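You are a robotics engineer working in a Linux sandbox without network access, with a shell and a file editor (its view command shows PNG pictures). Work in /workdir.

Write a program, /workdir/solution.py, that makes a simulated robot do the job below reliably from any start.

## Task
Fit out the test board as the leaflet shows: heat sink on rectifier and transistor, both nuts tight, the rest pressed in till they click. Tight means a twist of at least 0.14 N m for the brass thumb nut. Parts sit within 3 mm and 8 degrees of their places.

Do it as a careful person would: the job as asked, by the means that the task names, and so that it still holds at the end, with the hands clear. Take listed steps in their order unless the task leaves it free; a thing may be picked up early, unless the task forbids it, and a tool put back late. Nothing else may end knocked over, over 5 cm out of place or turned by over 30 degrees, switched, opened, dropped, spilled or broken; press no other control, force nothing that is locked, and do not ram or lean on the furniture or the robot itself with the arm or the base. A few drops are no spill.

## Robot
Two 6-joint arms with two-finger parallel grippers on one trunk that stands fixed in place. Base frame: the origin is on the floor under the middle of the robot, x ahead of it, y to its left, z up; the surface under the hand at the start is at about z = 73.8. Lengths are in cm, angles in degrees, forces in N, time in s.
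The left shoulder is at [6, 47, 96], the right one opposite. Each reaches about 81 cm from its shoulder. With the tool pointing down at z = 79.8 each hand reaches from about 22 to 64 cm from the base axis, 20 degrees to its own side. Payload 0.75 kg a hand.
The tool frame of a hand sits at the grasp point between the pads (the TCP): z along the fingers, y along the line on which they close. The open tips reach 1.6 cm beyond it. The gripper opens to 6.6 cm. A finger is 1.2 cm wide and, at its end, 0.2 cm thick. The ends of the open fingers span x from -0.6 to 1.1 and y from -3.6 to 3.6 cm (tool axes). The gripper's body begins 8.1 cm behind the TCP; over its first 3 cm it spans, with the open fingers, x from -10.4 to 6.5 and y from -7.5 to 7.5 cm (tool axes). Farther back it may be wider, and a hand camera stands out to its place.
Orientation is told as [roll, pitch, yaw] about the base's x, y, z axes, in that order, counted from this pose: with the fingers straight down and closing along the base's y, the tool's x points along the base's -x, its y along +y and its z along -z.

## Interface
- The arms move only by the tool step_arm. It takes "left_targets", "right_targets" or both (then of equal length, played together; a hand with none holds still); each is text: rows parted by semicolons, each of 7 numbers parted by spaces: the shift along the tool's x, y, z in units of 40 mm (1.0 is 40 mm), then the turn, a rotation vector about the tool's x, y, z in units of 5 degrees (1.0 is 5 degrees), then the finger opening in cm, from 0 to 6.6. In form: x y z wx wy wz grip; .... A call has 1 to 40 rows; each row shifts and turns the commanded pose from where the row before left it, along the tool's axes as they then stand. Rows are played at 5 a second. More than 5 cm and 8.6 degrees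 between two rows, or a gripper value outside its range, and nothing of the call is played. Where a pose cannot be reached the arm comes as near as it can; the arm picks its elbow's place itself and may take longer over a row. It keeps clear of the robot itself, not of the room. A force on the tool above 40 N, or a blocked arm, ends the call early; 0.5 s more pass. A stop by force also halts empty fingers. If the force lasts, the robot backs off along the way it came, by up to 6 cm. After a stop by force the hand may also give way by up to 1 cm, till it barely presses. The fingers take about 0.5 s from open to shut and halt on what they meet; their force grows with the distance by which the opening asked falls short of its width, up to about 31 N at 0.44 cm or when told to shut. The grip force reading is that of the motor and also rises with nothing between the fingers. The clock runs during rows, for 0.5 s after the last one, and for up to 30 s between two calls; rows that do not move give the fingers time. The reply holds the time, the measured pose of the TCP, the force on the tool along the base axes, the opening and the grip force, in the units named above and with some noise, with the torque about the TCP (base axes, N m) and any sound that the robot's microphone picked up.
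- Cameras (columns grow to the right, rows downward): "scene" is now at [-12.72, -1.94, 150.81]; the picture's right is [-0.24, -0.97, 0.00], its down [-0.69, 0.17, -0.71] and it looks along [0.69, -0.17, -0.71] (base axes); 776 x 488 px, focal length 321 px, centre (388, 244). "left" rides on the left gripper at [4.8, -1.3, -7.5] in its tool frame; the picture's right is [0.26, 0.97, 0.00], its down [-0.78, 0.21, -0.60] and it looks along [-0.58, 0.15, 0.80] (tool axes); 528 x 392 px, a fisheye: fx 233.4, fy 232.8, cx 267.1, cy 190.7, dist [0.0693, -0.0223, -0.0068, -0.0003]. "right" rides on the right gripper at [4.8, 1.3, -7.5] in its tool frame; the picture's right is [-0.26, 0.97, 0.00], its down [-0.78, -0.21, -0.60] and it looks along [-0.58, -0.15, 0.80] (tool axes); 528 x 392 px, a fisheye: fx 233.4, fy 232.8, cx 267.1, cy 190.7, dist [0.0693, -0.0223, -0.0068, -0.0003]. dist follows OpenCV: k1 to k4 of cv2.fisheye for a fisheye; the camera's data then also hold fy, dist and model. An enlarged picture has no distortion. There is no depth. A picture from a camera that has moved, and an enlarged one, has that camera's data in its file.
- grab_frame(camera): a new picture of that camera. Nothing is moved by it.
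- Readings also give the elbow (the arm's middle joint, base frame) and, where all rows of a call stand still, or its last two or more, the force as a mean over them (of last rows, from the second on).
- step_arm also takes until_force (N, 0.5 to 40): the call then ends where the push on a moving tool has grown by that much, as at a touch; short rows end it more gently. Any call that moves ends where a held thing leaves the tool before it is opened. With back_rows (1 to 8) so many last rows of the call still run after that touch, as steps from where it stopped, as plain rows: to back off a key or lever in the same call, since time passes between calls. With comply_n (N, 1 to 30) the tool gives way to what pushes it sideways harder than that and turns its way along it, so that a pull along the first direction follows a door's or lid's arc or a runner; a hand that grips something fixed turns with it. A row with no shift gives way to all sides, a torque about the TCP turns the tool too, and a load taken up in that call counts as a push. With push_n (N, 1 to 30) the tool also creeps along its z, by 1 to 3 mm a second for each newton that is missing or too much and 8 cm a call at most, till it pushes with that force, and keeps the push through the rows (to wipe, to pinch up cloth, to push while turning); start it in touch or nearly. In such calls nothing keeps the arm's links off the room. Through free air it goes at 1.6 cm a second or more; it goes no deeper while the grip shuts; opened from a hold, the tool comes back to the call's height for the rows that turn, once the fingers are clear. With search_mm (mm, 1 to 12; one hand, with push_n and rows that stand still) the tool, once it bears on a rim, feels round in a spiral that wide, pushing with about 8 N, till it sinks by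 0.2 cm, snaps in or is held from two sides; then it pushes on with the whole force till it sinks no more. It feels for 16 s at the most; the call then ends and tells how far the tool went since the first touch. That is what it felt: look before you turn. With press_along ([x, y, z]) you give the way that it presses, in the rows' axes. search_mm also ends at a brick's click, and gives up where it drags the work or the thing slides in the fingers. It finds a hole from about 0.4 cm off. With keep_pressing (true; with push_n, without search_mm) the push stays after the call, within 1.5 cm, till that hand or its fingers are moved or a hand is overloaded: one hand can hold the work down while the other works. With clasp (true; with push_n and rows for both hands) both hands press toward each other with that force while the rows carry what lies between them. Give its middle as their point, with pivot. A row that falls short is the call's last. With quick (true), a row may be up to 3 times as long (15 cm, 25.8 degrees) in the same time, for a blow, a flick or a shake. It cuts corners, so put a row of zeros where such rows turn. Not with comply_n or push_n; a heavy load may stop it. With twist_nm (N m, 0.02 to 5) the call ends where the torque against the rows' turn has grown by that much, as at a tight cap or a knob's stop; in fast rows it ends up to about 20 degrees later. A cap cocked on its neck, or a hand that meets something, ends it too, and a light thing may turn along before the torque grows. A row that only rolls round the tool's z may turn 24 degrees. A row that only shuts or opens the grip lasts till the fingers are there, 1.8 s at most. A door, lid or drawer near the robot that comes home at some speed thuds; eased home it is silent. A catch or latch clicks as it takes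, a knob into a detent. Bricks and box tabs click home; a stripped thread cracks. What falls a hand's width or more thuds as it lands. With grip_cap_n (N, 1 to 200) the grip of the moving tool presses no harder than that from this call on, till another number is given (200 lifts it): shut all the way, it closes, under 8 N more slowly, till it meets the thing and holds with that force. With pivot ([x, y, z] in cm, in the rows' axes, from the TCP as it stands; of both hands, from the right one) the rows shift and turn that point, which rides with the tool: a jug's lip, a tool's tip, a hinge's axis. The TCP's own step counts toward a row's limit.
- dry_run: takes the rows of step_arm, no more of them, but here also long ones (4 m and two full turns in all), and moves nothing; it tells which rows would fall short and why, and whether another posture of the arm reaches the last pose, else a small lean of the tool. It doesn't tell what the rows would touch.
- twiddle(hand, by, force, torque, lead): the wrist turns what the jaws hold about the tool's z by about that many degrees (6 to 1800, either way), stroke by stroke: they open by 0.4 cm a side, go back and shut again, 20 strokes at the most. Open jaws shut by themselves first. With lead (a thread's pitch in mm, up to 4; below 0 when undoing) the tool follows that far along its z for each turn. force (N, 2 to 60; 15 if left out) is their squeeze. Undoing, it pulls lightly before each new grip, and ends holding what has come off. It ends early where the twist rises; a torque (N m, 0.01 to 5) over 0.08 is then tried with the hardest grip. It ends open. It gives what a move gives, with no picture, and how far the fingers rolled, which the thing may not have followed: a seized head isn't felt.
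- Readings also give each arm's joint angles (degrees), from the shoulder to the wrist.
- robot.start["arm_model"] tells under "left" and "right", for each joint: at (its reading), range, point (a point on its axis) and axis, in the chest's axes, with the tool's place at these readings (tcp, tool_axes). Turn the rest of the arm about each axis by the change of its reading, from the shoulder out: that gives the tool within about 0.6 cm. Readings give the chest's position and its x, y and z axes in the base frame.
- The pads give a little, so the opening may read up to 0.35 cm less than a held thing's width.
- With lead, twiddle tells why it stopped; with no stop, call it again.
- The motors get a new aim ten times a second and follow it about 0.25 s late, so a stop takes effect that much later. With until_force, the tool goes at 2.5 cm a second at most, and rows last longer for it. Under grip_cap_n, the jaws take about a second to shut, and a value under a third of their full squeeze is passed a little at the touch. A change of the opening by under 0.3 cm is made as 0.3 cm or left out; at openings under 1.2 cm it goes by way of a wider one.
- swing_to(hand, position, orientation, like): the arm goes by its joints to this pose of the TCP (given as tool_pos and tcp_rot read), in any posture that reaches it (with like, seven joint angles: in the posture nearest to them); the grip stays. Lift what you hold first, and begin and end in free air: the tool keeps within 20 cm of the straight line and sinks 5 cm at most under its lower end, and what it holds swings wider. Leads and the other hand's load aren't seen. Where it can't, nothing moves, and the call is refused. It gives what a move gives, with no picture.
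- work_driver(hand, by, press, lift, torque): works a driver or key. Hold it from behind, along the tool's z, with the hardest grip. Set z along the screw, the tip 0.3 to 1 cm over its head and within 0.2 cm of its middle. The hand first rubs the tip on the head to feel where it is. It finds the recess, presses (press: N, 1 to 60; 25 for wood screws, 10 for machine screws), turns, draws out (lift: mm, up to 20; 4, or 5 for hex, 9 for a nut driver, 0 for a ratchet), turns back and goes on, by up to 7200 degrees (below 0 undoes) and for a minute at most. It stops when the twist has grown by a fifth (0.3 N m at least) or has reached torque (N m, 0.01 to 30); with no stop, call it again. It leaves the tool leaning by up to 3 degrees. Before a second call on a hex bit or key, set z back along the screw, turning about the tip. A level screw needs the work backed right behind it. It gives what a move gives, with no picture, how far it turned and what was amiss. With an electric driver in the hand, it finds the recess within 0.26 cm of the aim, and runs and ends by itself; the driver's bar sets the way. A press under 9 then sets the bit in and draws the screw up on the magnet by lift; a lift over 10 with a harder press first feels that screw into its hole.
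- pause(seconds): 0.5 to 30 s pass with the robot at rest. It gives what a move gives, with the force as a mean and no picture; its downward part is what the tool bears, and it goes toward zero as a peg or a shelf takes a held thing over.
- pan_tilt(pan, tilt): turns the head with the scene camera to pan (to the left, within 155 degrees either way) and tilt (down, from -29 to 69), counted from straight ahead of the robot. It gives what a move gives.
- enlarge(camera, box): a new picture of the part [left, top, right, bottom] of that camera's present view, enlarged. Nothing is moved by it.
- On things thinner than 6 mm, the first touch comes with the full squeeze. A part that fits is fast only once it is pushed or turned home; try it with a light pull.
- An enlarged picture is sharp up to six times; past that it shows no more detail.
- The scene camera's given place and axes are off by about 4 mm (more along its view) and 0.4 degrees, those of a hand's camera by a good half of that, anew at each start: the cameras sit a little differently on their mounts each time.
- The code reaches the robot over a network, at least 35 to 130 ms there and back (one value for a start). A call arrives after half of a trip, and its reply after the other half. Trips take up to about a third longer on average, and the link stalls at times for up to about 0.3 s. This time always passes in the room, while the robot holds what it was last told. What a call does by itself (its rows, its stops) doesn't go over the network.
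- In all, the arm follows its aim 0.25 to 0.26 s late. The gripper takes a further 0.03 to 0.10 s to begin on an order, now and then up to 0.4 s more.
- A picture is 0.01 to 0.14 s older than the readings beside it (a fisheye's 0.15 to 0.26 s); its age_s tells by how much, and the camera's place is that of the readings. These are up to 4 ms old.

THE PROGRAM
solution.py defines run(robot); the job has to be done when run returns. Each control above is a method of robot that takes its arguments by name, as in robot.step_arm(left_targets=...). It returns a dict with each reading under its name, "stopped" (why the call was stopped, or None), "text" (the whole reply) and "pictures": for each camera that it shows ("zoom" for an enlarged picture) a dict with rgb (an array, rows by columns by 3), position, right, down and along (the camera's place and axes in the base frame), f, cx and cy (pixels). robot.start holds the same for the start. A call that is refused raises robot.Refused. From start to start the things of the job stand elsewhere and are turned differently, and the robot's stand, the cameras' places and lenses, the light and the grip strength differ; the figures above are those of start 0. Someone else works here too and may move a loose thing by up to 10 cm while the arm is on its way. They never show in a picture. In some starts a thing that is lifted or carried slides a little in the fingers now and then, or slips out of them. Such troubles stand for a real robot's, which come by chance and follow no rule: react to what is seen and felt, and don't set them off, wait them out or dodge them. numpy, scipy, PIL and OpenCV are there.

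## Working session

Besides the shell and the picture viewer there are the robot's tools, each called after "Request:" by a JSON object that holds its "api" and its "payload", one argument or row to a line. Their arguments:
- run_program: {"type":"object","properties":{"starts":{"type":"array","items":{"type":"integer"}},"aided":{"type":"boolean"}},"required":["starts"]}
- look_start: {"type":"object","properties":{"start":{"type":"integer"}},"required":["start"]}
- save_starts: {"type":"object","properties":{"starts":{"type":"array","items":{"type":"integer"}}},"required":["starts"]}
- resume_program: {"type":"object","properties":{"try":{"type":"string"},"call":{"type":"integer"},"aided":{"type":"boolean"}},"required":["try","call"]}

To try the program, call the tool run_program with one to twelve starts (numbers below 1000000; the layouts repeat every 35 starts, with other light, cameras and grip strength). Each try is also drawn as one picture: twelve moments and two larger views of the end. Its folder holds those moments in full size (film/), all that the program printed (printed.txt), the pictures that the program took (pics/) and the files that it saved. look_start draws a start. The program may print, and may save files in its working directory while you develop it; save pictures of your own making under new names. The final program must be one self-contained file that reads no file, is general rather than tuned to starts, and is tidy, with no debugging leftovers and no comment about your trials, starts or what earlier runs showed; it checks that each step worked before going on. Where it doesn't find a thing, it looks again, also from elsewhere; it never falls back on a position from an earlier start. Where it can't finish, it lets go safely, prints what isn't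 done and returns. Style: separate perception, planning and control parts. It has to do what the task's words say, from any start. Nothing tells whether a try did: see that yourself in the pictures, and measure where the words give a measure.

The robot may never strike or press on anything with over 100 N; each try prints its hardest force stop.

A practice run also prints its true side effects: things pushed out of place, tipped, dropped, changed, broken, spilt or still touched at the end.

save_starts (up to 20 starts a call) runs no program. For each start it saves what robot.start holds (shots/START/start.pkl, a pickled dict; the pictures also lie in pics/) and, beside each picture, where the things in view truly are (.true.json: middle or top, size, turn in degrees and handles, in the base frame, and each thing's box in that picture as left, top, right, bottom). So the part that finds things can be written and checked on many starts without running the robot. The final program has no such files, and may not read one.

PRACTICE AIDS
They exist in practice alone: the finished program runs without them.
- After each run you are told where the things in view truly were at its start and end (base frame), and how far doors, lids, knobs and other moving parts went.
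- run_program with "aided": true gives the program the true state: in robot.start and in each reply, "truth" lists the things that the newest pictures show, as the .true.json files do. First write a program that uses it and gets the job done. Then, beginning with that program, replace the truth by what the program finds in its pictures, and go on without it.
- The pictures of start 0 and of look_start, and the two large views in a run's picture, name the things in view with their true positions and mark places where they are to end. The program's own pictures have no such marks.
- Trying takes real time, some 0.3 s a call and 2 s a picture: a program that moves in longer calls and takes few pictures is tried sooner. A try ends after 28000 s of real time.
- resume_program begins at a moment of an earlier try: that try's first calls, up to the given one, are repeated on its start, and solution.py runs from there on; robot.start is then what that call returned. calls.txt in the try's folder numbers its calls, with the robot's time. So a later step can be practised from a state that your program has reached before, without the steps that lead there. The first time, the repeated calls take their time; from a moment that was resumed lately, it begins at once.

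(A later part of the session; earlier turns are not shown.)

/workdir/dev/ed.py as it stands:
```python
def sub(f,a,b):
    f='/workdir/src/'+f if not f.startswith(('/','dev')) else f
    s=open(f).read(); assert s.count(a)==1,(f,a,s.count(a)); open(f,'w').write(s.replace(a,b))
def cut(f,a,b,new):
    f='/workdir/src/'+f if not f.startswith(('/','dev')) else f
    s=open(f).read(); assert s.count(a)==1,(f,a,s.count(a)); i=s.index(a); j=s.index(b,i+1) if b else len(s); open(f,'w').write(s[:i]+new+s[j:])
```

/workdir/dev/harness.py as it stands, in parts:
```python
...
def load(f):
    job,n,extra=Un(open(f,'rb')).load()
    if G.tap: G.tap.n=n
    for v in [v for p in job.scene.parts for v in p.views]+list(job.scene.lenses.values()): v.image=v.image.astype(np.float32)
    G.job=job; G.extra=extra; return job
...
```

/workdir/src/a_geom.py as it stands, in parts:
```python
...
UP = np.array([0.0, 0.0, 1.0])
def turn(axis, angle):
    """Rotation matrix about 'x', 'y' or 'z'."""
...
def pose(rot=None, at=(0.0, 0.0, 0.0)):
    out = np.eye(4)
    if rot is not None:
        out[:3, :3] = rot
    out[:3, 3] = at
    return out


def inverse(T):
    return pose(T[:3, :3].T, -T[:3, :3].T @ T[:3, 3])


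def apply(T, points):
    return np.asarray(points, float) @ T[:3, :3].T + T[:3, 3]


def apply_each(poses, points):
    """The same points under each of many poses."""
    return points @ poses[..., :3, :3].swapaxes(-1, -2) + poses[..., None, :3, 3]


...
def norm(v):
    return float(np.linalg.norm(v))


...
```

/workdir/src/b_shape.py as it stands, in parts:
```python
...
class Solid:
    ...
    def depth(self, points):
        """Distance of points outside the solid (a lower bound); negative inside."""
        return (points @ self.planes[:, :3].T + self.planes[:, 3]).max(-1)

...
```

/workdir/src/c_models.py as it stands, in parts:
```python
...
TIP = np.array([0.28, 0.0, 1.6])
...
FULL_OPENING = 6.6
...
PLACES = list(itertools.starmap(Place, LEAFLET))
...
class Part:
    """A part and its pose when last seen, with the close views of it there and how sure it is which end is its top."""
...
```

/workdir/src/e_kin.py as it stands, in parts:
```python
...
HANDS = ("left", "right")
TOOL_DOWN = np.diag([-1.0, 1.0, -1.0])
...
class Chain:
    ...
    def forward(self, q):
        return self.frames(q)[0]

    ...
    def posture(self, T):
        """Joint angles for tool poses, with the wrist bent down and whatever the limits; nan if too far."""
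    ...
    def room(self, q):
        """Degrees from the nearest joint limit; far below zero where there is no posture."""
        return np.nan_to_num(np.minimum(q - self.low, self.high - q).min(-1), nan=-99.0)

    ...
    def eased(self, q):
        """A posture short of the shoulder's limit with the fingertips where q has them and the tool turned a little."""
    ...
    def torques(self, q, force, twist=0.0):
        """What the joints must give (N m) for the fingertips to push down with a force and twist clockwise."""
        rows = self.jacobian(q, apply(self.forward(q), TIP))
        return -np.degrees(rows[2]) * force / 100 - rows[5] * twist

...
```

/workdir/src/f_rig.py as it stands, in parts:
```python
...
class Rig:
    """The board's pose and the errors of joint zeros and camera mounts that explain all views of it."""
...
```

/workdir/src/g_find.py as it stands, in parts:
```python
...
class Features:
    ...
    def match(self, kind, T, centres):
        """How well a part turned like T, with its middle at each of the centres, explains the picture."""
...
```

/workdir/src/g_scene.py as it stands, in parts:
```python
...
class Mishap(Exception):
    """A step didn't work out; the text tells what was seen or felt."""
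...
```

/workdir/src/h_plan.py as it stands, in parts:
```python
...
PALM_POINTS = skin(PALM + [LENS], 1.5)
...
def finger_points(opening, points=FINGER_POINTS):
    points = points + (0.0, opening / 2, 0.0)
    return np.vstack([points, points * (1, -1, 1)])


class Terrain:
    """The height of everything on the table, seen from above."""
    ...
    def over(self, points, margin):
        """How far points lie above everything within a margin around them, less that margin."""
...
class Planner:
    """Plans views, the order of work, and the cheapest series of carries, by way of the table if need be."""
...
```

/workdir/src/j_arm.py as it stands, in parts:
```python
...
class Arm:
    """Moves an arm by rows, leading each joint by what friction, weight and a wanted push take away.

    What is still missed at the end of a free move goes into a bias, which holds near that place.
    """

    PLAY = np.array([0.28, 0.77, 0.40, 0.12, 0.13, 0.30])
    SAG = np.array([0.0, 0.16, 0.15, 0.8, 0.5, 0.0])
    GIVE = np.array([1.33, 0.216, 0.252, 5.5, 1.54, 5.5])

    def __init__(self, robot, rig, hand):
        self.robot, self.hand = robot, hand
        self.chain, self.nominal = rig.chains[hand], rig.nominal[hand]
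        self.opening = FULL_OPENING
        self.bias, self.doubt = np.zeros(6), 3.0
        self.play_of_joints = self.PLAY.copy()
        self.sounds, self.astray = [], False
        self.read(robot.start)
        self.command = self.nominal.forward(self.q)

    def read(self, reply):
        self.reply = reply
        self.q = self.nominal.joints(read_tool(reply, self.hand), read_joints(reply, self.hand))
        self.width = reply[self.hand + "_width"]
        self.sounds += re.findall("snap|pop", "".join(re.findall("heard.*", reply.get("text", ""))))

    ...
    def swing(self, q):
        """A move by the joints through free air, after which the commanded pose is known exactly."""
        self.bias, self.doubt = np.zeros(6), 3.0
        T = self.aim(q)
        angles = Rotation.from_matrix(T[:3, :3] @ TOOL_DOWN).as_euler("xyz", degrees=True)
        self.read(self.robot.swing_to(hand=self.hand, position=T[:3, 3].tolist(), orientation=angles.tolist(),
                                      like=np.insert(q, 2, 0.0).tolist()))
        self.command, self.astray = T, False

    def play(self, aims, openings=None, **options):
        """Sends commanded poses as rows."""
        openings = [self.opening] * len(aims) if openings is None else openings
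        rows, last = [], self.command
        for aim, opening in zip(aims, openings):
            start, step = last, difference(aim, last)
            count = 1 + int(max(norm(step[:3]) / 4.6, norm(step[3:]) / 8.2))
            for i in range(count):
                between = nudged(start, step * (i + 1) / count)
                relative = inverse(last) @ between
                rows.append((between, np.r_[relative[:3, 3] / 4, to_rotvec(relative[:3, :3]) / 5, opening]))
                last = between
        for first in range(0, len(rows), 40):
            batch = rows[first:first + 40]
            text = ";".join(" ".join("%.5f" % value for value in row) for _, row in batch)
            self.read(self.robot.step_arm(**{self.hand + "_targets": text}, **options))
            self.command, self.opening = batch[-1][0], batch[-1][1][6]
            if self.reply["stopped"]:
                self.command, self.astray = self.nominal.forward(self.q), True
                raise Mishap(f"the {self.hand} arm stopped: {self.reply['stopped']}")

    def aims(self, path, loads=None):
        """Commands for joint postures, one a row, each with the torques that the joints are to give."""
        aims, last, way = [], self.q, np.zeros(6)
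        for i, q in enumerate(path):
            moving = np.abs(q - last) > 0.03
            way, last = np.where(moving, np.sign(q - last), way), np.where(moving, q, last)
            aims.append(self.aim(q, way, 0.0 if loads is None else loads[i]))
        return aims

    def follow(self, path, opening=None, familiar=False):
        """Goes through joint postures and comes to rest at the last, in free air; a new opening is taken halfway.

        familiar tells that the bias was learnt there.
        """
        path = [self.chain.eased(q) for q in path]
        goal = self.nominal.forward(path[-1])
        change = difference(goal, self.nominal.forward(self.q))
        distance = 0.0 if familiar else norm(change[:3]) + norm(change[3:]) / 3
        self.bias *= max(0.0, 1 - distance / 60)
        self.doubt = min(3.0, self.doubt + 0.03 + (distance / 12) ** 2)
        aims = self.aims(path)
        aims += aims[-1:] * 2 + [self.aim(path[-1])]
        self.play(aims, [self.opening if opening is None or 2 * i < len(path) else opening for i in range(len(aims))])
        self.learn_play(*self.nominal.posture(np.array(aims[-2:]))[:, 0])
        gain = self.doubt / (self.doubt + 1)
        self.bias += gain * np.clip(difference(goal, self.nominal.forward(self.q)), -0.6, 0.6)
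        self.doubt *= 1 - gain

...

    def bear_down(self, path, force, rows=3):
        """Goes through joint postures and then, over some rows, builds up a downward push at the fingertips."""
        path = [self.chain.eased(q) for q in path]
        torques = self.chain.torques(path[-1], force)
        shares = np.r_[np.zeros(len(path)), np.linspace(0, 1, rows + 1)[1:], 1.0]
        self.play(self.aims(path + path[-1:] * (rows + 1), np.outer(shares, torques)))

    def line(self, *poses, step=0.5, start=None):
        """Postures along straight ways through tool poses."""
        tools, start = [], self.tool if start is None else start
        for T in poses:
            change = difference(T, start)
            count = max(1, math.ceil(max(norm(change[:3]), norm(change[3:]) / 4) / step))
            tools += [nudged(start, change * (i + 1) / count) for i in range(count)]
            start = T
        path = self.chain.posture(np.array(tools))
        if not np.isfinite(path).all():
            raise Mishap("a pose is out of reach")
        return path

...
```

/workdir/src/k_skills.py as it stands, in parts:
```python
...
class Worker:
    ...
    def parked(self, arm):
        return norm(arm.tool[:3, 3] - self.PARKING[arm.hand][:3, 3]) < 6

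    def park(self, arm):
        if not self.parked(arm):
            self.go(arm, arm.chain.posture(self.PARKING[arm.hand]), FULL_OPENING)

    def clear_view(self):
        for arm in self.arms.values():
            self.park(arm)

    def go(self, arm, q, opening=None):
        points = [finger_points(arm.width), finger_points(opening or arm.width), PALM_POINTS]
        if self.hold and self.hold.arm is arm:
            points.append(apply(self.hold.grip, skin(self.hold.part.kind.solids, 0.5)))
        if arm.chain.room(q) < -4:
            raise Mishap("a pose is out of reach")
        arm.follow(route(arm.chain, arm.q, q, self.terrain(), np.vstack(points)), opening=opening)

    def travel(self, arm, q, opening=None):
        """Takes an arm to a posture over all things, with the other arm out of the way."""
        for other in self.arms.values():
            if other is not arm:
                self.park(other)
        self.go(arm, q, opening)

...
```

```bash
cd /workdir && cat src/m_job.py dev/harness.py dev/x1.py dev/mk.sh dev/ed.py dev/lg.sh dev/al.sh dev/lib.py
```

```text
# =============================================================================================
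# The job
# =============================================================================================

class Job:
    """Works through the leaflet, and gets over mishaps by looking again and trying anew."""

    TRIES = 6

    def __init__(self, robot):
        self.rig = Rig(robot.start)
        self.arms = {hand: Arm(robot, self.rig, hand) for hand in HANDS}
        self.scene = Scene(robot, self.rig, self.arms)
        self.planner = Planner(self.rig)
        self.worker = Worker(self.rig, self.arms, self.scene, self.planner)

    @property
    def open_places(self):
        return [place for place in PLACES if all(part.place is not place for part in self.scene.parts)]

    def prepare(self):
        """Clears the view, finds the board, calibrates both arms against it and finds the parts."""
        for hand, arm in self.arms.items():
            arm.swing(arm.chain.posture(Worker.PARKING[hand]))
        if not (self.scene.find_board() or self.scene.find_board()):
            raise Mishap("the board isn't seen")
        for hand, arm in self.arms.items():
            for q in self.planner.board_views(hand):
                self.worker.travel(arm, q)
                self.scene.sight_board(hand)
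        self.survey()

    def survey(self):
        self.worker.clear_view()
        pictures = self.scene.overview()
        self.scene.survey(pictures)
        if self.scene.missing():
            self.scene.search(pictures, anyhow=True)
        note("survey: missing", [kind.name for kind in self.scene.missing()])  #DEV

    def part_for(self, place):
        """A loose part of the right kind; of two, the left one goes to the left place."""
        if not any(part.kind is place.kind and not part.place for part in self.scene.parts):
            self.survey()
        parts = sorted((part for part in self.scene.parts if part.kind is place.kind and not part.place),
                       key=lambda part: -part.centre[1])
        if not parts:
            raise Mishap(f"no {place.kind.name} is found")
        places = sorted((other for other in self.open_places if other.kind is place.kind), key=lambda other: other.at[0])
        return parts[min(places.index(place), len(parts) - 1)]

    def bring(self, place):
        """Takes a part to a place, regrasping it on the table as needed, and fixes it there."""
        worker, part = self.worker, self.part_for(place)
        for _ in range(7):
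            if not part.views or part.sureness < 0.9:
                worker.inspect(part)
            transfer = self.planner.first_transfer(part, self.rig.board @ place.pose, self.scene.others(part))
            if not worker.pick(part, transfer):
                continue
            if not transfer.final:
                worker.put_down(transfer.end)
                continue
            fix = {LAID: worker.lay, SCREWED: worker.screw, CLICKED: worker.click}[place.fixing]
            fix(place, inverse(self.rig.board) @ transfer.end)
            part.place = place
            return
        raise Mishap(f"the {place.kind.name} keeps lying wrong")

    def recover(self):
        """Frees the hands after a mishap and looks at the table anew."""
        worker, hold = self.worker, self.worker.hold
        for arm in self.arms.values():
            if arm.astray and not (hold and hold.firm):
                arm.set_fingers(max(arm.width + 1.0, Ratchet.OPENING) if arm.width < 5.5 else FULL_OPENING)
            arm.regain()
        if hold and hold.firm:
            worker.set_aside()
        elif hold:
            worker.hold = None
            self.scene.forget(hold.part)
        worker.clear_view()
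        self.scene.review()
        self.survey()

    def advance(self):
        """Does the next thing that the leaflet asks for."""
        step = [place for place in self.open_places if place.step == self.open_places[0].step]
        if not step or step[0].fixing == CLICKED and not self.worker.nuts_tight:
            self.worker.tighten_nuts()
        else:
            self.bring(self.planner.next_place(step, [part for part in self.scene.parts if part.place]))

    def build(self):
        in_a_row = in_all = 0
        while self.open_places or not self.worker.nuts_tight:
            try:
                if in_a_row:
                    self.recover()
                self.advance()
                in_a_row = 0
                on_progress(self)  #DEV
            except Mishap as mishap:
                in_a_row, in_all = in_a_row + 1, in_all + 1
                if in_a_row > self.TRIES or in_all > 6 * self.TRIES:
                    raise
                print("Trying again:", mishap)
                on_mishap(self)  #DEV


def run(robot):
    job = Job(robot)
    try:
        job.prepare()
        job.build()
    except Mishap as mishap:
        print("Stopped:", mishap)


# ---- development harness
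import pickle,os,sys,time,io
np.set_printoptions(suppress=True,linewidth=200,precision=2,floatmode='fixed')
NAMES={'bridge rectifier':'rectifier','power transistor':'transistor','long heat sink':'heat sink','choke coil':'choke','black box capacitor':'black capacitor','grey box capacitor':'grey capacitor','small transformer':'transformer','yellow box capacitor':'yellow capacitor','plug-in relay':'relay','blue can capacitor':'blue can','purple can capacitor':'purple can','fuse carrier':'fuse carrier','control card':'control card','round buzzer':'buzzer','brass thumb nut':'nut'}
class G: tap=None; job=None; log=None; loud=False; shows=0; stop=None; cpu=time.process_time()
class Tap:
    def __init__(s,robot): s._r=robot; s.start=robot.start; s.Refused=robot.Refused; s.n=0; s.now=robot.start.get('truth') or []; s.clock=0; s.last=robot.start
    def __getattr__(s,name):
        if name.startswith('__'): raise AttributeError(name)
        def call(**kw):
            r=getattr(s._r,name)(**kw); s.n+=1; s.now=r.get('truth') or []
            if 'left_tool_pos' in r:
                s.last=r; s.clock=r['clock']
                ex=[l for l in r['text'].split('\n') if l and not l.startswith(('left_','right_','clock','chest','head','left joints','right joints'))]
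                if ex or r['stopped']: note('  <%s>'%name,r['stopped'] or '',' '.join(ex)[:400])
            return r
        return call
def overlay(view,kind,T):
    im=np.clip(view.image,0,255).astype(np.uint8).copy()
    i,p,a,o=kind.shape.seen_from(apply(inverse(T),view.eye)); w=apply(T,p); w=w[view.shows(w)] if len(w) else w
    for u,v in view.project(w): cv2.circle(im,(int(u*16),int(v*16)),14,(255,0,255),-1,cv2.LINE_AA,4)
    return im
def note(*a,quiet=0,show=None):
    if G.log is None: G.log=open('log.txt','a')
    n=G.tap.n if G.tap else 0
    line='%d '%n+' '.join(str(x) for x in a if x is not None)
    if show:
        os.makedirs('ov',exist_ok=True); G.shows+=1
        cv2.imwrite('ov/%04d_%d.jpg'%(n,G.shows),overlay(*show)[...,::-1])
    G.log.write(line+'\n'); G.log.flush()
    if G.loud and not quiet: print(line)
def truth(part,place=None):
    l=[x for x in G.tap.now if NAMES.get(x['name'])==part.kind.name]
    if not l: return None
    x=min(l,key=lambda x:norm(np.subtract(x['centre'],part.centre))); c=np.array(x['centre'])
    B=G.job.rig.board[:3,3]; B=np.array([round((B[0]-3.3)/5)*5+3.3,round((B[1]-.2)/5)*5+.2,75.56])
    p=min((p for p in PLACES if p.kind is part.kind),key=lambda p:norm(B+[p.at[1],-p.at[0],0]-c))
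    return 'true %s yaw %.0f tilt %.0f'%(c-B-[p.at[1],-p.at[0],p.at[2]+part.kind.middle[2]],x['yaw'],x['tilt'])
class Pk(pickle.Pickler):
    def persistent_id(s,o):
        if isinstance(o,Kind): return ('k',o.name)
        if isinstance(o,Place): return ('p',PLACES.index(o))
        if isinstance(o,Tap): return ('r',0)
        if isinstance(o,type) and globals().get(o.__name__) is o and o.__module__==Job.__module__: return ('c',o.__name__)
    def reducer_override(s,o):
        if type(o).__module__==Job.__module__ and not isinstance(o,type) and hasattr(o,'__dict__') and not callable(o):
            d=dict(o.__dict__)
            if isinstance(o,View): d['image']=np.clip(o.image,0,255).astype(np.float16)
            if isinstance(o,Planner): d['known_grasps']={}
            return (object.__new__,(type(o),),d)
        return NotImplemented
class Un(pickle.Unpickler):
    def persistent_load(s,i): return {'k':lambda:KINDS[i[1]],'p':lambda:PLACES[i[1]],'r':lambda:G.tap,'c':lambda:globals()[i[1]]}[i[0]]()
def checkpoint(job,extra=None):
    Pk(open('cp%d.pkl'%G.tap.n,'wb')).dump((job,G.tap.n,extra)); note('CHECKPOINT clock %.0f cpu %.0f'%(G.tap.clock,time.process_time()-G.cpu),[p.kind.name[:5] for p in job.scene.parts if p.place][-2:])
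def load(f):
    job,n,extra=Un(open(f,'rb')).load()
    if G.tap: G.tap.n=n
    for v in [v for p in job.scene.parts for v in p.views]+list(job.scene.lenses.values()): v.image=v.image.astype(np.float32)
    G.job=job; G.extra=extra; return job
def begin(robot,state=None):
    G.tap=Tap(robot)
    if isinstance(state,(list,tuple)): state=[s for s in state if s.split('/')[0].split('_')[1]==os.getcwd().split('_')[-1]][0]
    G.job=load('/workdir/runs/'+state) if state else Job(G.tap)
    upgrade(G.job)
    if state and 'left_tool_pos' in robot.start and max(np.abs(G.job.arms[h].q-read_joints(robot.start,h)).max() for h in HANDS)>1: print('REPLAY DIFFERS'); raise Enough
    return G.job
def upgrade(job):
    for o,k,v in [(p,'leaning',False) for p in job.scene.parts]+[(a,k,v) for a in job.arms.values() for k,v in (('sounds',[]),('astray',False),('play_of_joints',Arm.PLAY.copy()))]:
        if not hasattr(o,k): setattr(o,k,v)
class Enough(Exception): pass
def on_progress(job):
    checkpoint(job)
    if G.stop and G.stop(job): raise Enough
def on_mishap(job):
    import traceback; e=sys.exc_info()[1]; note('MISHAP',e,[f.name for f in traceback.extract_tb(e.__traceback__)][1:]); checkpoint(job)
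    G.mishaps=getattr(G,'mishaps',0)+1
    if G.mishaps>getattr(G,'max_mishaps',99): raise Enough
def zoom(job,hand,part):
    o='left' if hand=='right' else 'right'
    job.scene.look(o,job.arms[o].tool[:3,3]-UP*30,2); job.scene.look('scene',part.centre,5); job.scene.look(hand,part.centre,4)
_play,_aims=Arm.play,Arm.aims
def _aims2(s,path,loads=None):
    G.path=np.array(path),loads; return _aims(s,path,loads)
def _play2(s,aims,openings=None,**o):
    q0=s.q.copy(); path=getattr(G,'path',None); G.path=None; bias=np.array(s.bias)
    try: _play(s,aims,openings,**o)
    finally:
        with open('arm.pkl','ab') as f: pickle.dump(dict(n=G.tap.n,by=sys._getframe(1).f_code.co_name,hand=s.hand,q0=q0,path=path,cmd=s.nominal.posture(np.array(aims)),q=s.q.copy(),bias=bias,F=s.reply[s.hand+'_ft_force'],M=s.reply[s.hand+'_moment'],w=s.nominal.weight(s.q),tag=getattr(G,'tag',None)),f)
Arm.play,Arm.aims=_play2,_aims2
def armlog(run):
    out=[]
    with open('/workdir/runs/%s/arm.pkl'%run,'rb') as f:
        while f.peek(1): out.append(pickle.load(f))
    return out
def run(robot):
    G.views=[]; G.max_mishaps=5
    try:
        job=begin(robot); job.prepare(); checkpoint(job); job.build()
    except (Enough,Mishap) as e: print('end',e)
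    checkpoint(job,G.views)
#!/bin/bash
cd /workdir; cat src/*.py dev/harness.py $1 > solution.py; python3 -m py_compile solution.py
def sub(f,a,b):
    f='/workdir/src/'+f if not f.startswith(('/','dev')) else f
    s=open(f).read(); assert s.count(a)==1,(f,a,s.count(a)); open(f,'w').write(s.replace(a,b))
def cut(f,a,b,new):
    f='/workdir/src/'+f if not f.startswith(('/','dev')) else f
    s=open(f).read(); assert s.count(a)==1,(f,a,s.count(a)); i=s.index(a); j=s.index(b,i+1) if b else len(s); open(f,'w').write(s[:i]+new+s[j:])
# run from to
awk -v a=$2 -v b=${3:-99999} '$1>=a && $1<=b' runs/$1/log.txt | grep -v "seen \|  board \|stroke\|CHECKP" | sed 's/  */ /g; s/\[ /[/g; s/0\.\([0-9][0-9]\)/.\1/g; s/ tilt 0//; s/ sd \[[^]]*\]//' | cut -c1-${4:-140}
python3 dev/t2.py $@ | sed 's/  */ /g; s/\[ /[/g; s/0\.\([0-9][0-9]\)/.\1/g; s/\. / /g; s/\.\]/]/g'
import glob,os,pickle,json,time
for _f in sorted(glob.glob("/workdir/src/*.py"))+["/workdir/dev/harness.py"]:
    exec(compile(open(_f).read(),_f,'exec'))
np.set_printoptions(suppress=True,linewidth=200)
def draw(view,items,sc=2,crop=None):
    im=cv2.resize(np.clip(view.image,0,255).astype(np.uint8),None,fx=sc,fy=sc,interpolation=cv2.INTER_CUBIC)
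    for shape,T,col in items:
        i,p,a,o=shape.seen_from(apply(inverse(T),view.eye))
        w=apply(T,p); w=w[view.shows(w)] if len(w) else w
        for u,v in (view.project(w)+0.5)*sc-0.5: cv2.circle(im,(int(u*16),int(v*16)),12,col,-1,cv2.LINE_AA,4)
    return im
def savim(im,f='/workdir/pics/m.png'): cv2.imwrite(f,np.ascontiguousarray(im[...,::-1]))
def tile(ims,cols,size=None):
    if size: ims=[cv2.resize(m,size,interpolation=cv2.INTER_AREA) for m in ims]
    h=max(m.shape[0] for m in ims); w=max(m.shape[1] for m in ims)
    W=np.zeros((h*((len(ims)+cols-1)//cols),w*cols,3),np.uint8)
    for i,m in enumerate(ims): W[(i//cols)*h:(i//cols)*h+m.shape[0],(i%cols)*w:(i%cols)*w+m.shape[1]]=m
    return W
def Q(r,h): return np.delete(np.array(r[h+'_joint angles'],float),2)
NAMES={'bridge rectifier':'rectifier','power transistor':'transistor','long heat sink':'heat sink','choke coil':'choke','black box capacitor':'black capacitor','grey box capacitor':'grey capacitor','small transformer':'transformer','yellow box capacitor':'yellow capacitor','plug-in relay':'relay','blue can capacitor':'blue can','purple can capacitor':'purple can','fuse carrier':'fuse carrier','control card':'control card','round buzzer':'buzzer','brass thumb nut':'nut'}
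def true_pose(x,sign=1):
    k=KINDS[NAMES[x['name']]]; R=turn('z',x['yaw'])@turn('x',sign*x['tilt'])
    return k,pose(R,np.array(x['centre'])-R@k.middle)
def loadrig(s):
    rig=Rig(pickle.load(open(f'/workdir/shots/{s}/start.pkl','rb'))); rig.errors,rig.first_guess=pickle.load(open(f'/workdir/dev/rig{s}.pkl','rb'))
    rig.errors=np.r_[rig.errors,np.zeros(42-len(rig.errors))]; rig.correct_chains()
    return rig
STARTS=[0,1,2,3,7,8,10,11,14,16]
def loadrun(d,cp='cal2'):
    c=pickle.load(open(f'/workdir/runs/{d}/{cp}.pkl','rb')); rig=Rig(c['start']); rig.errors,rig.first_guess,rig.sightings=c['rig']
    rig.errors=np.r_[rig.errors,np.zeros(42-len(rig.errors))]; rig.correct_chains()
    return rig,c
def mkview(rig,rec):
    tag,h,pic,q,w,now=rec; v=rig.view(pic,h,q)
    if h!='scene':
        T=rig.chains[h].forward(v.reading); v.blockers=[(T@pose(None,[0,k*w/2,0]),FINGERS[k],.12) for k in (1,-1)]
    return v
def loadviews(d): return pickle.load(open(f'/workdir/runs/{d}/views.pkl','rb'))
def plot(X,Y,title='',size=(700,260),lim=None):
    X=np.array(X,float); Y=np.array(Y,float).reshape(len(X),-1); im=np.full((size[1],size[0],3),255,np.uint8)
    lo,hi=lim or (np.nanmin(Y),np.nanmax(Y))
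    px=lambda x:(x-X.min())/(np.ptp(X)+1e-9)*(size[0]-50)+45; py=lambda y:size[1]-20-(np.clip(y,lo,hi)-lo)/(hi-lo)*(size[1]-35)
    for y in np.linspace(lo,hi,5): cv2.line(im,(45,int(py(y))),(size[0],int(py(y))),(210,210,210)); cv2.putText(im,'%.2f'%y,(0,int(py(y))+4),0,.4,(0,0,0))
    for x in np.linspace(X.min(),X.max(),9)[:-1]: cv2.putText(im,'%.0f'%x,(int(px(x)),size[1]-4),0,.4,(0,0,0))
    for y,c in zip(Y.T,[(220,0,0),(0,160,0),(0,0,230),(200,150,0),(160,0,200),(0,170,170)]):
        p=np.int32(np.c_[px(X),py(y)]); cv2.polylines(im,[p],False,c,1,cv2.LINE_AA)
        for u in p: cv2.circle(im,tuple(map(int,u)),2,c,-1)
    cv2.putText(im,title,(50,12),0,.45,(0,0,0)); return im
```

```bash
cd /workdir && ls runs | tail -12 && grep -h "<step_arm>\|<swing" runs/040_*/log.txt | grep -v "stops so far" | sed 's/^[0-9]* *//; s/[0-9.]\+/N/g' | sort | uniq -c | sort -rn | head -20 | cut -c1-330; grep -h "stops so far" runs/040_0/log.txt | head -2 | cut -c1-300; cat dev/t1.py dev/r5.py
```

```text
038_start14
038_start2
039_start0
039_start14
039_start2
039_start7
040_start0
040_start1
040_start10
040_start3
040_start5
040_start7
     39 <step_arm>  heard: snap
      7 <step_arm>  heard: pop
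      5 <step_arm> stopped in row N (right hand): the held thing left the tool; the commanded pose is now the measured one stopped in row N (right hand): the held thing left the tool; the commanded pose is now the measured one
      5 <step_arm>  right hand out of reach, approached as far as the arm can: row N (row N: joint N at its end (N is at the shoulder); short by N cm and N degrees)
      2 <step_arm>  heard: thud
      1 <step_arm> stopped in row N (right hand): the held thing left the tool; the commanded pose is now the measured one heard: snap stopped in row N (right hand): the held thing left the tool; the commanded pose is now the measured one
      1 <step_arm>  right hand out of reach, approached as far as the arm can: row N (row N: the arm is stretched; short by N cm and N degrees)
exec(open('/workdir/dev/lib.py').read())
os.chdir('/tmp')
def note(*a,**k): print('   ',*a)
for run,cp in (('038_start14',545),):
    job=load('/workdir/runs/%s/cp%d.pkl'%(run,cp)); upgrade(job)
    prev=None
    for i,(v,T,pl,tr,_) in enumerate(G.extra):
        if v.camera=='scene': continue
        v.image=v.image.astype(np.float32)
        nut=Part(KINDS['nut'],job.rig.board@pl.pose)
        job.scene.look=lambda *a: v
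        c=job.scene.see_flutes(nut,v.camera)
        print((tr or '')[-16:], '%.1f %.1f'%(np.degrees(np.angle(c))/16,abs(c)))
st=pickle.load(open('/workdir/shots/0/start.pkl','rb')); rig=Rig(st); pl=Planner(rig)
for b in [(53,5),(53,0),(58,0),(53,10),(43,0),(43,15),(58,-5),(58,5),(43,-5),(48,10),(48,0),(48,15),(43,10),(58,10),(53,-5),(48,-5)]:
    rig.first_guess=pose(turn('z',-90),(b[0]+.3,b[1]+.2,75.56)); B=rig.board
    parts=[Part(p.kind,B@p.pose) for p in PLACES[:5]]
    print(b)
    for i in (3,4):
        try: pl.ratchet(apply(B,PLACES[i].at),Terrain(B,[p for p in parts if p is not parts[i]]))
        except Mishap as e: print('    none')
exec(open('/workdir/dev/lib.py').read())
import sys
os.chdir('/tmp'); out=[]
def note(*a,**k): out.append(' '.join(map(str,a[2:])))
for s in map(int,sys.argv[1:]):
    st=pickle.load(open(f'/workdir/shots/{s}/start.pkl','rb')); rig=Rig(st)
    rig.first_guess=search_board(rig.view(st['pictures']['scene'],'scene'),pose(turn('z',-90),[52,5,BOARD_HEIGHT]),(20,14),range(-9,10,3))
    tr={}
    for c in ('scene','left','right'):
        for x in json.load(open(f'/workdir/shots/{s}/pics/000_{c}.true.json'))['things']: tr[x['name'],tuple(x['centre'])]=x
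    parts=[Part(*true_pose(x)) for x in tr.values() if x['name'] in NAMES]
    for p in parts: p.pose=p.kind.levelled(p.pose)
    pl=Planner(rig); print(s,rig.board[:3,3]); todo=list(PLACES)
    while todo:
        t=time.time(); place=pl.next_place([p for p in todo if p.step==todo[0].step],[p for p in parts if p.place]); todo.remove(place); t1=time.time()-t
        c=[p for p in parts if p.kind is place.kind and not p.place]; goal=rig.board@place.pose
        if not c: parts.append(Part(place.kind,goal)); parts[-1].place=place; continue
        p=c[0]; out.clear(); t=time.time()
        for n in range(4):
            try: x=pl.first_transfer(p,goal,[o for o in parts if o is not p])
            except Mishap: out.append('NONE'); break
            p.pose=x.end
            if x.final: break
        p.pose=goal; p.place=place
        print('  ',place.kind.name[:9].ljust(9),'%.1f+%.1fs'%(t1,time.time()-t),' | '.join(out))grep: runs/040_0/log.txt: No such file or directory
```

```bash
cd /workdir && grep -H -B2 -A3 "out of reach" runs/040_*/log.txt | grep -v "  board \|seen " | cut -c1-260 | sed 's/runs.040_//; s/.log.txt//' | head -60; grep -h "stops so far" runs/040_start0/log.txt | head -2 | cut -c1-300
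```

```text
start0-90 on board transistor [-0.01 -0.01  0.04  0.07  0.04  0.03] sd [0.05 0.03 0.09] sup 0.94 len 9.0 true [-0.20 -0.10  1.04] yaw -90 tilt 0
start0:90 MISHAP a pose is out of reach ['advance', 'bring', 'lay', 'feel_way_in', 'touch_rim', 'lower', 'line']
start0-90 CHECKPOINT clock 228 cpu 16 ['recti']
start0-92 in hand [ 0.02 -0.00 -0.03  0.01  0.12 -0.05] sup 0.94 len 9.0
start0-95 in hand [ 0.00  0.00  0.01 -0.09 -0.41  0.29] sup 0.95 len 8.9
--
start0-680   flat 0.89 tilt 0.6 False true [-4.40 -8.30 -1.76] yaw 130 tilt 0
start0-680 plan transformer right final cost 2.5 w 2.4 lean 30 30 room 11 6
start0:681   <step_arm>  right hand out of reach, approached as far as the arm can: row 1 (row 1: joint 2 at its end (1 is at the shoulder); short by 0.4 cm and 0.0 degrees)
start0-682 examine transformer merit 0.54 sup 0.85 sure 9.0 [-0.35 -0.35 -0.14] 
start0-682   flat 0.83 tilt 3.5 False true [-4.40 -8.30 -1.76] yaw 130 tilt 0
start0-682 plan transformer right final cost 2.5 w 2.4 lean 30 30 room 10 6
start0:683   <step_arm>  right hand out of reach, approached as far as the arm can: row 6 (row 6: joint 6 at its end (1 is at the shoulder); short by 0.3 cm and 8.0 degrees)
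start0:684   <step_arm>  right hand out of reach, approached as far as the arm can: row 3 (row 3: joint 2 at its end (1 is at the shoulder); short by 0.8 cm and 7.0 degrees)
start0-685 examine transformer merit 0.62 sup 0.88 sure 9.0 [ 0.05 -0.24 -0.06] 
start0-685   flat 0.88 tilt 0.3 False true [-4.40 -8.30 -1.76] yaw 130 tilt 0
start0:686   <step_arm>  right hand out of reach, approached as far as the arm can: row 2 (row 2: joint 6 at its end (1 is at the shoulder); short by 0.1 cm and 4.0 degrees)
start0-688 arrive [ 2.20 -3.29  1.10] [-14.98  -3.26  50.15]
start0-688 MISHAP the fingers didn't get down around the transformer ['advance', 'bring', 'pick']
start0-688 CHECKPOINT clock 1839 cpu 48 ['nut', 'choke']
start0:689   <step_arm>  right hand out of reach, approached as far as the arm can: row 14 (row 14: the arm is stretched; short by 2.2 cm and 4.0 degrees)
--
start0:691   <step_arm>  right hand out of reach, approached as far as the arm can: row 15 (row 15: joint 6 at its end (1 is at the shoulder); short by 2.3 cm and 7.0 degrees)
--
start10-939   <step_arm>  stops so far: 1, the hardest at 40 N
start10-939   on [-0.01  0.01] drop 0.54 true [0.00 0.00 0.14] yaw 89 tilt 1
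start10:940   <step_arm>  right hand out of reach, approached as far as the arm can: row 7 (row 7: the arm would meet the robot's body; short by 0.9 cm and 2.0 degrees) heard: snap stops so far: 1, the hardest at 40 N
start10-940  sink 22.0 [-0.08  0.02 -0.14  1.63  2.39 -2.20] ['snap'] true [0.00 0.00 0.04] yaw 89 tilt 0
start10-941   <step_arm>  heard: pop stops so far: 1, the hardest at 40 N
start10-942   <step_arm>  stops so far: 1, the hardest at 40 N
699   <step_arm> stopped in row 5 (right hand): the force on the tool passed its limit at 57 N (the readings are from after the stop); the commanded pose is now the measured one stops so far: 1, the hardest at 57 N stopped in row 5 (right hand): the force on the tool passed its limit at 57 N (the re
700   <step_arm>  stops so far: 1, the hardest at 57 N
```

```bash
cd /workdir && cp -r src src_040 && cat > /tmp/e1.py <<'EOF'
exec(open('/workdir/dev/ed.py').read())
sub('j_arm.py','GIVE = np.array([1.33, 0.216, 0.252, 5.5, 1.54, 5.5])','GIVE = np.array([0.6, 0.21, 0.21, 1.12, 0.54, 1.4])')
sub('j_arm.py','self.sounds, self.astray = [], False\n','self.sounds, self.astray, self.calls = [], False, 0\n')
sub('j_arm.py','self.command, self.astray = T, False','self.command, self.astray, self.calls = T, False, 0')
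cut('j_arm.py','            self.command, self.opening = batch[-1][0], batch[-1][1][6]','    def aims(','''            self.command, self.opening, self.calls = batch[-1][0], batch[-1][1][6], self.calls + 1
            trouble = self.reply["stopped"] or "".join(re.findall("out of reach.*", self.reply["text"]))
            if trouble:
                self.command, self.astray = self.nominal.forward(self.q), True
                raise Mishap(f"the {self.hand} arm stopped: {trouble}")

''')
sub('j_arm.py','self.doubt = min(3.0, self.doubt + 0.03 + (distance / 12) ** 2)','self.doubt = min(3.0, self.doubt + (0.1 if familiar else 0.03) + (distance / 12) ** 2)')
cut('j_arm.py','    def bear_down(','    def line(','''    def bear_down(self, path, force, rows=3, kept=0.0):
        """Goes through joint postures, keeping one downward push at the fingertips, and then builds up another."""
        path = [self.chain.eased(q) for q in path]
        forces = np.r_[np.full(len(path), kept), np.linspace(kept, force, rows + 1)[1:], force]
        self.play(self.aims(path + path[-1:] * (rows + 1), np.outer(forces, self.chain.torques(path[-1], 1.0))))

''')
cut('k_skills.py','    def park(self, arm):','    def clear_view','''    def park(self, arm):
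        """Takes an arm out of the way, where it also sheds the drift that many calls leave in its commanded pose."""
        q = arm.chain.posture(self.PARKING[arm.hand])
        if not self.parked(arm):
            self.go(arm, q, FULL_OPENING)
        if arm.calls > 10:
            arm.swing(q)

''')
sub('k_skills.py','''            if other is not arm:
                self.park(other)''','''            if other is not arm or arm.calls > 40 and not self.hold:
                self.park(other)''')
EOF
python3 /tmp/e1.py
cat > dev/t9.py <<'EOF'
exec(open('/workdir/dev/lib.py').read())
st=pickle.load(open('/workdir/shots/0/start.pkl','rb')); rig=Rig(st); pl=Planner(rig)
c=rig.chains['left']; print(c.upper,c.fore,c.hand,c.crank,c.shoulder)
for b in [(58,5),(58,10),(58,15)]:
    rig.first_guess=pose(turn('z',-90),(b[0]+.3,b[1]+.2,75.56)); B=rig.board
    parts=[Part(p.kind,B@p.pose) for p in PLACES[:4]]
    terrain=Terrain(B,parts); foot=apply(B,PLACES[4].at); pinch=foot+UP*.78
    print(b)
    for hand in HANDS:
      chain=rig.chains[hand]; outward = math.degrees(math.atan2(*(foot - chain.shoulder)[1::-1]))
      for lean in range(36,76,4):
        hs=np.arange(60,-61,-4)
        rots=[turn("z", outward + heading) @ turn("y", -lean) @ TOOL_DOWN for heading in hs]
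        tools = np.array([pose(rot, pinch + 0.15 * rot[:, 2] - rot @ TIP) for rot in rots])
        q=chain.posture(tools); room=chain.room(q)
        f=apply_each(tools, finger_points(3.2)); p=apply_each(tools, PALM_POINTS)
        s=''
        for i in range(len(hs)):
            s+='.' if room[i]<-50 else str(int(np.argmin(np.minimum(q[i]-chain.low,chain.high-q[i])))) if room[i]<1 else 'P' if terrain.over(p[i],.3).min()<0 else 'F' if terrain.over(f[i],0).min()<0 else 'f' if terrain.over(f[i],.1).min()<0 else 'p' if terrain.over(p[i],.8).min()<0 else '#' if q[i,2]>35 else '+'
        if set(s)!={'.'}: print(hand[0],lean,s)
EOF
OMP_NUM_THREADS=1 python3 dev/t9.py
```

```text
30.583752222381086 30.00459631456487 19.97520713284345 11.227861388406076 [ 6.00 46.99 96.00]
(58, 5)
l 40 ...........111111111...........
l 44 .........111FFFFFFF111.........
l 48 ........11FFFFFFFFFFF11........
l 52 .......11FFFFFFFFFFFFF11.......
l 56 ......111FFFFF444FFFFF111......
l 60 ......111FFFFF434FFFFF111......
l 64 .....1111FFFFFF3FFFFFF1111.....
l 68 .....1111PPPPP333PPPPP1111.....
l 72 .....11111PPP33333PPP11111.....
r 52 ............1111111............
r 56 ...........111111111...........
r 60 ..........11111111111..........
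r 64 .........1111144411111.........
r 68 .........1111113111111.........
r 72 ........111111333111111........
(58, 10)
l 36 .......11ffFFFFFFFFFFF11.......
l 40 ......1+#fFFFFFFFFFFFFFF1......
l 44 .....1###FFFFFFFFFFFFFFFF1.....
l 48 ....11##fFFFFFFFFFFFFFFFF11....
l 52 ....11##fFFFFF444FFFFFFFF11....
l 56 ...11###fFFFF44344FFFFFFFP11...
l 60 ...11###fFFFFF333FFFFFFPPP11...
l 64 ...111ppfFFFFF333FFFFFFPP111...
l 68 ...111PPPPPPP33333PPPPPPP111...
l 72 ...111PPPPPPP33333PPPPPPP111...
(58, 15)
l 36 ...1+#####ffFFFFFFFFFFFFff+1...
l 40 ..11######fFFFFFFFFFFFFFFFf11..
l 44 ..1######fFFFFFFFFFFFFFFFFFf1..
l 48 .11######fFFFF444FFFFFFFFFFF11.
l 52 .11######fFFF44444FFFFFFFFFF11.
l 56 .11######fFFFF434FFFFFFFFPPP11.
l 60 .11######fFFFF333FFFFFFFPPPP11.
l 64 .11ppppppfFFF33333FFFFFFPPPP11.
l 68 .111PPPPPPPPP33333PPPPPPPPP111.
l 72 .111PPPPPPPP3333333PPPPPPPP111.
```

```bash
cd /workdir && cat > dev/t9.py <<'EOF'
exec(open('/workdir/dev/lib.py').read())
st=pickle.load(open('/workdir/shots/0/start.pkl','rb')); rig=Rig(st); pl=Planner(rig)
for b in [(58,5),(58,0)]:
    rig.first_guess=pose(turn('z',-90),(b[0]+.3,b[1]+.2,75.56)); B=rig.board
    parts=[Part(p.kind,B@p.pose) for p in PLACES[:4]]
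    terrain=Terrain(B,parts); foot=apply(B,PLACES[4].at)
    print(b)
    for hand,off,hh,op in (('left',.15,.78,3.2),('left',0.0,.95,2.7),('left',0,.95,2.1),('right',0,.95,2.7)):
      pinch=foot+UP*hh; print(hand,off,hh,op)
      chain=rig.chains[hand]; outward = math.degrees(math.atan2(*(foot - chain.shoulder)[1::-1]))
      for lean in range(44,68,6):
        hs=np.arange(36,-5,-4)
        rots=[turn("z", outward + heading) @ turn("y", -lean) @ TOOL_DOWN for heading in hs]
        tools = np.array([pose(rot, pinch + off * rot[:, 2] - rot @ TIP) for rot in rots])
        q=chain.posture(tools); room=70-q[:,1]
        f=apply_each(tools, finger_points(op))
        sink=parts[2]; d=sink.kind.solids[1].depth(apply(inverse(sink.pose),f.reshape(-1,3))).reshape(len(hs),-1).min(1)
        print(lean,' '.join('%4.1f/%5.2f'%x for x in zip(room,d)))
EOF
OMP_NUM_THREADS=1 python3 dev/t9.py
```

```text
(58, 5)
left 0.15 0.78 3.2
44  nan/ 0.26  nan/ 0.12  nan/-0.00 -4.8/-0.01 -1.6/-0.20  0.3/-0.25  1.7/-0.25  2.6/-0.28  3.1/-0.28  3.2/-0.29  3.1/-0.30
50  nan/ 0.26 -6.8/ 0.12 -2.3/ 0.00  0.5/-0.15  2.4/-0.24  3.9/-0.37  4.9/-0.48  5.7/-0.48  6.1/-0.52  6.2/-0.52  6.1/-0.52
56 -8.1/ 0.26 -3.0/ 0.12  0.0/-0.02  2.3/-0.17  4.0/-0.28  5.3/-0.43  6.3/-0.56  7.0/-0.70  7.4/-0.76  7.5/-0.76  7.4/-0.76
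62 -6.1/ 0.26 -2.2/ 0.11  0.5/-0.01  2.6/-0.20  4.2/-0.30  5.5/-0.44  6.4/-0.58  7.1/-0.72  7.5/-0.81  7.6/-0.97  7.5/-0.97
left 0.0 0.95 2.7
44  nan/ 0.51  nan/ 0.35  nan/ 0.28 -3.7/ 0.17 -0.8/ 0.04  1.1/ 0.03  2.4/-0.00  3.3/-0.05  3.8/-0.10  3.9/-0.13  3.8/-0.14
50  nan/ 0.48 -5.7/ 0.31 -1.5/ 0.20  1.2/ 0.07  3.1/ 0.03  4.5/-0.17  5.6/-0.22  6.3/-0.25  6.7/-0.25  6.9/-0.27  6.7/-0.27
56 -7.0/ 0.46 -2.3/ 0.31  0.7/ 0.21  2.9/ 0.06  4.6/-0.08  5.9/-0.18  6.9/-0.34  7.6/-0.50  8.0/-0.50  8.1/-0.50  8.0/-0.53
62 -5.3/ 0.46 -1.5/ 0.31  1.2/ 0.20  3.2/ 0.05  4.8/-0.10  6.1/-0.21  7.0/-0.41  7.7/-0.55  8.1/-0.65  8.2/-0.73  8.1/-0.75
left 0 0.95 2.1
44  nan/ 0.70  nan/ 0.54  nan/ 0.42 -3.7/ 0.27 -0.8/ 0.13  1.1/ 0.07  2.4/ 0.07  3.3/ 0.03  3.8/ 0.03  3.9/ 0.01  3.8/-0.00
50  nan/ 0.71 -5.7/ 0.54 -1.5/ 0.40  1.2/ 0.22  3.1/ 0.15  4.5/-0.03  5.6/-0.14  6.3/-0.21  6.7/-0.21  6.9/-0.21  6.7/-0.25
56 -7.0/ 0.71 -2.3/ 0.55  0.7/ 0.38  2.9/ 0.23  4.6/ 0.10  5.9/-0.08  6.9/-0.18  7.6/-0.28  8.0/-0.40  8.1/-0.44  8.0/-0.49
62 -5.3/ 0.70 -1.5/ 0.54  1.2/ 0.38  3.2/ 0.24  4.8/ 0.09  6.1/-0.06  7.0/-0.23  7.7/-0.33  8.1/-0.42  8.2/-0.61  8.1/-0.69
right 0 0.95 2.7
44  nan/ 2.43  nan/ 2.34  nan/ 2.24  nan/ 2.15  nan/ 2.07  nan/ 1.99  nan/ 1.92  nan/ 1.85  nan/ 1.79  nan/ 1.66  nan/ 1.58
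50  nan/ 2.47  nan/ 2.37  nan/ 2.27  nan/ 2.18  nan/ 2.10  nan/ 2.02  nan/ 1.94 -9.9/ 1.87 -7.7/ 1.81 -7.1/ 1.75 -7.7/ 1.68
56  nan/ 2.50  nan/ 2.40  nan/ 2.31  nan/ 2.22 -10.4/ 2.13 -6.0/ 2.05 -3.8/ 1.97 -2.5/ 1.90 -1.8/ 1.83 -1.6/ 1.78 -1.8/ 1.72
62  nan/ 2.54  nan/ 2.44  nan/ 2.34 -9.8/ 2.25 -5.8/ 2.16 -3.4/ 2.08 -1.8/ 2.00 -0.8/ 1.93 -0.2/ 1.86  0.0/ 1.80 -0.2/ 1.75
(58, 0)
left 0.15 0.78 3.2
44  nan/ 0.15  nan/ 0.02  nan/-0.00  nan/-0.16  nan/-0.25  nan/-0.25  nan/-0.26  nan/-0.28  nan/-0.28  nan/-0.30  nan/-0.30
50  nan/ 0.16  nan/ 0.03  nan/-0.12  nan/-0.22  nan/-0.31  nan/-0.48  nan/-0.48 -9.8/-0.52 -7.8/-0.52 -7.2/-0.52 -7.8/-0.52
56  nan/ 0.16  nan/ 0.01  nan/-0.11  nan/-0.25 -10.5/-0.43 -6.2/-0.49 -4.1/-0.68 -2.8/-0.75 -2.0/-0.76 -1.8/-0.76 -2.0/-0.76
62  nan/ 0.16  nan/ 0.02  nan/-0.14 -10.1/-0.24 -6.0/-0.42 -3.7/-0.55 -2.1/-0.70 -1.0/-0.77 -0.5/-0.95 -0.3/-0.97 -0.5/-0.97
left 0.0 0.95 2.7
44  nan/ 0.38  nan/ 0.28  nan/ 0.20  nan/ 0.07  nan/ 0.03  nan/-0.00  nan/-0.04  nan/-0.09  nan/-0.12  nan/-0.14  nan/-0.14
50  nan/ 0.34  nan/ 0.24  nan/ 0.10  nan/ 0.03  nan/-0.11  nan/-0.21  nan/-0.25 -7.7/-0.25 -6.2/-0.27 -5.8/-0.27 -6.2/-0.27
56  nan/ 0.34  nan/ 0.24  nan/ 0.07  nan/-0.05 -8.7/-0.18 -5.1/-0.28 -3.1/-0.50 -1.9/-0.50 -1.2/-0.50 -1.0/-0.52 -1.2/-0.53
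62  nan/ 0.34  nan/ 0.25  nan/ 0.05 -8.7/-0.04 -5.1/-0.21 -2.8/-0.38 -1.3/-0.48 -0.3/-0.63  0.3/-0.73  0.5/-0.74  0.3/-0.77
left 0 0.95 2.1
44  nan/ 0.58  nan/ 0.43  nan/ 0.30  nan/ 0.16  nan/ 0.07  nan/ 0.07  nan/ 0.03  nan/ 0.03  nan/ 0.02  nan/-0.00  nan/-0.00
50  nan/ 0.58  nan/ 0.43  nan/ 0.27  nan/ 0.15  nan/ 0.00  nan/-0.12  nan/-0.21 -7.7/-0.21 -6.2/-0.21 -5.8/-0.24 -6.2/-0.25
56  nan/ 0.59  nan/ 0.43  nan/ 0.26  nan/ 0.13 -8.7/-0.03 -5.1/-0.15 -3.1/-0.26 -1.9/-0.39 -1.2/-0.42 -1.0/-0.48 -1.2/-0.50
62  nan/ 0.58  nan/ 0.42  nan/ 0.28 -8.7/ 0.14 -5.1/-0.03 -2.8/-0.17 -1.3/-0.31 -0.3/-0.40  0.3/-0.59  0.5/-0.69  0.3/-0.72
right 0 0.95 2.7
44  nan/ 2.36  nan/ 2.27  nan/ 2.18 -4.8/ 2.09 -1.5/ 2.01  0.5/ 1.93  1.8/ 1.86  2.7/ 1.80  3.3/ 1.70  3.4/ 1.58  3.3/ 1.52
50  nan/ 2.39 -6.8/ 2.30 -2.2/ 2.21  0.6/ 2.12  2.6/ 2.04  4.1/ 1.96  5.2/ 1.89  5.9/ 1.82  6.3/ 1.77  6.5/ 1.71  6.3/ 1.56
56 -8.0/ 2.43 -2.9/ 2.33  0.2/ 2.24  2.5/ 2.15  4.3/ 2.07  5.6/ 1.99  6.6/ 1.92  7.3/ 1.85  7.7/ 1.79  7.8/ 1.74  7.7/ 1.69
62 -6.0/ 2.47 -2.0/ 2.37  0.8/ 2.28  2.9/ 2.19  4.5/ 2.10  5.8/ 2.02  6.7/ 1.95  7.4/ 1.88  7.8/ 1.82  7.9/ 1.76  7.8/ 1.71
```

```bash
cd /workdir && python3 - <<'EOF'
import re,glob,numpy as np
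for f in sorted(glob.glob('runs/03[6-9]_*/log.txt')+glob.glob('runs/040_*/log.txt')):
    last=None; name=''
    for l in open(f):
        if ' plan ' in l: name=' '.join(l.split()[2:5]); last=None
        m=re.match(r'(\d+) in hand \[(.*)\] sup (\S+) len (\S+)',l)
        if m:
            v=np.array(m[2].split(),float)
            if (np.linalg.norm(v[:3])>0.3 or np.linalg.norm(v[3:])>4 or float(m[3])<0.6): print(f[5:16],m[1],name,v,m[3],m[4])
EOF
```

```text
038_start2/ 154 nut right final [-0.33 -0.07  0.48  0.04  2.91 -0.24] 0.87 3.8
040_start0/ 89 transistor left final [-2.000e-02  1.000e-02  9.100e-01  1.200e-01  2.522e+01 -3.500e-01] 0.94 8.9
040_start0/ 758 grey capacitor left [-0.03 -0.13 -0.23  0.01 -4.06 -0.22] 0.84 14.7
040_start0/ 784 grey capacitor left [ 5.100e-01 -4.000e-02  6.200e-01 -1.000e-02  4.139e+01 -1.000e-01] 0.73 14.0
040_start1/ 92 rectifier left final [ 0.23 -0.04  0.19  0.01  8.29  0.02] 0.96 7.1
040_start10 528 purple can left [ 1.600e-01  5.000e-02  5.500e-01 -1.000e-02  1.635e+01 -5.000e-02] 0.92 2.2
040_start10 605 blue can right [ 1.    0.1  -0.36  0.03 16.84  0.13] 0.84 4.6
040_start10 944 control card right [ -0.12  -0.    -0.16  -0.13 -10.22  -1.32] 0.88 31.1
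040_start3/ 834 blue can left [ 0.45  0.06  0.05 -0.06  6.57 -0.26] 0.87 6.3
040_start7/ 51 rectifier left final [ 0.29 -0.02 -0.09  0.05  1.4   0.08] 0.96 10.8
```

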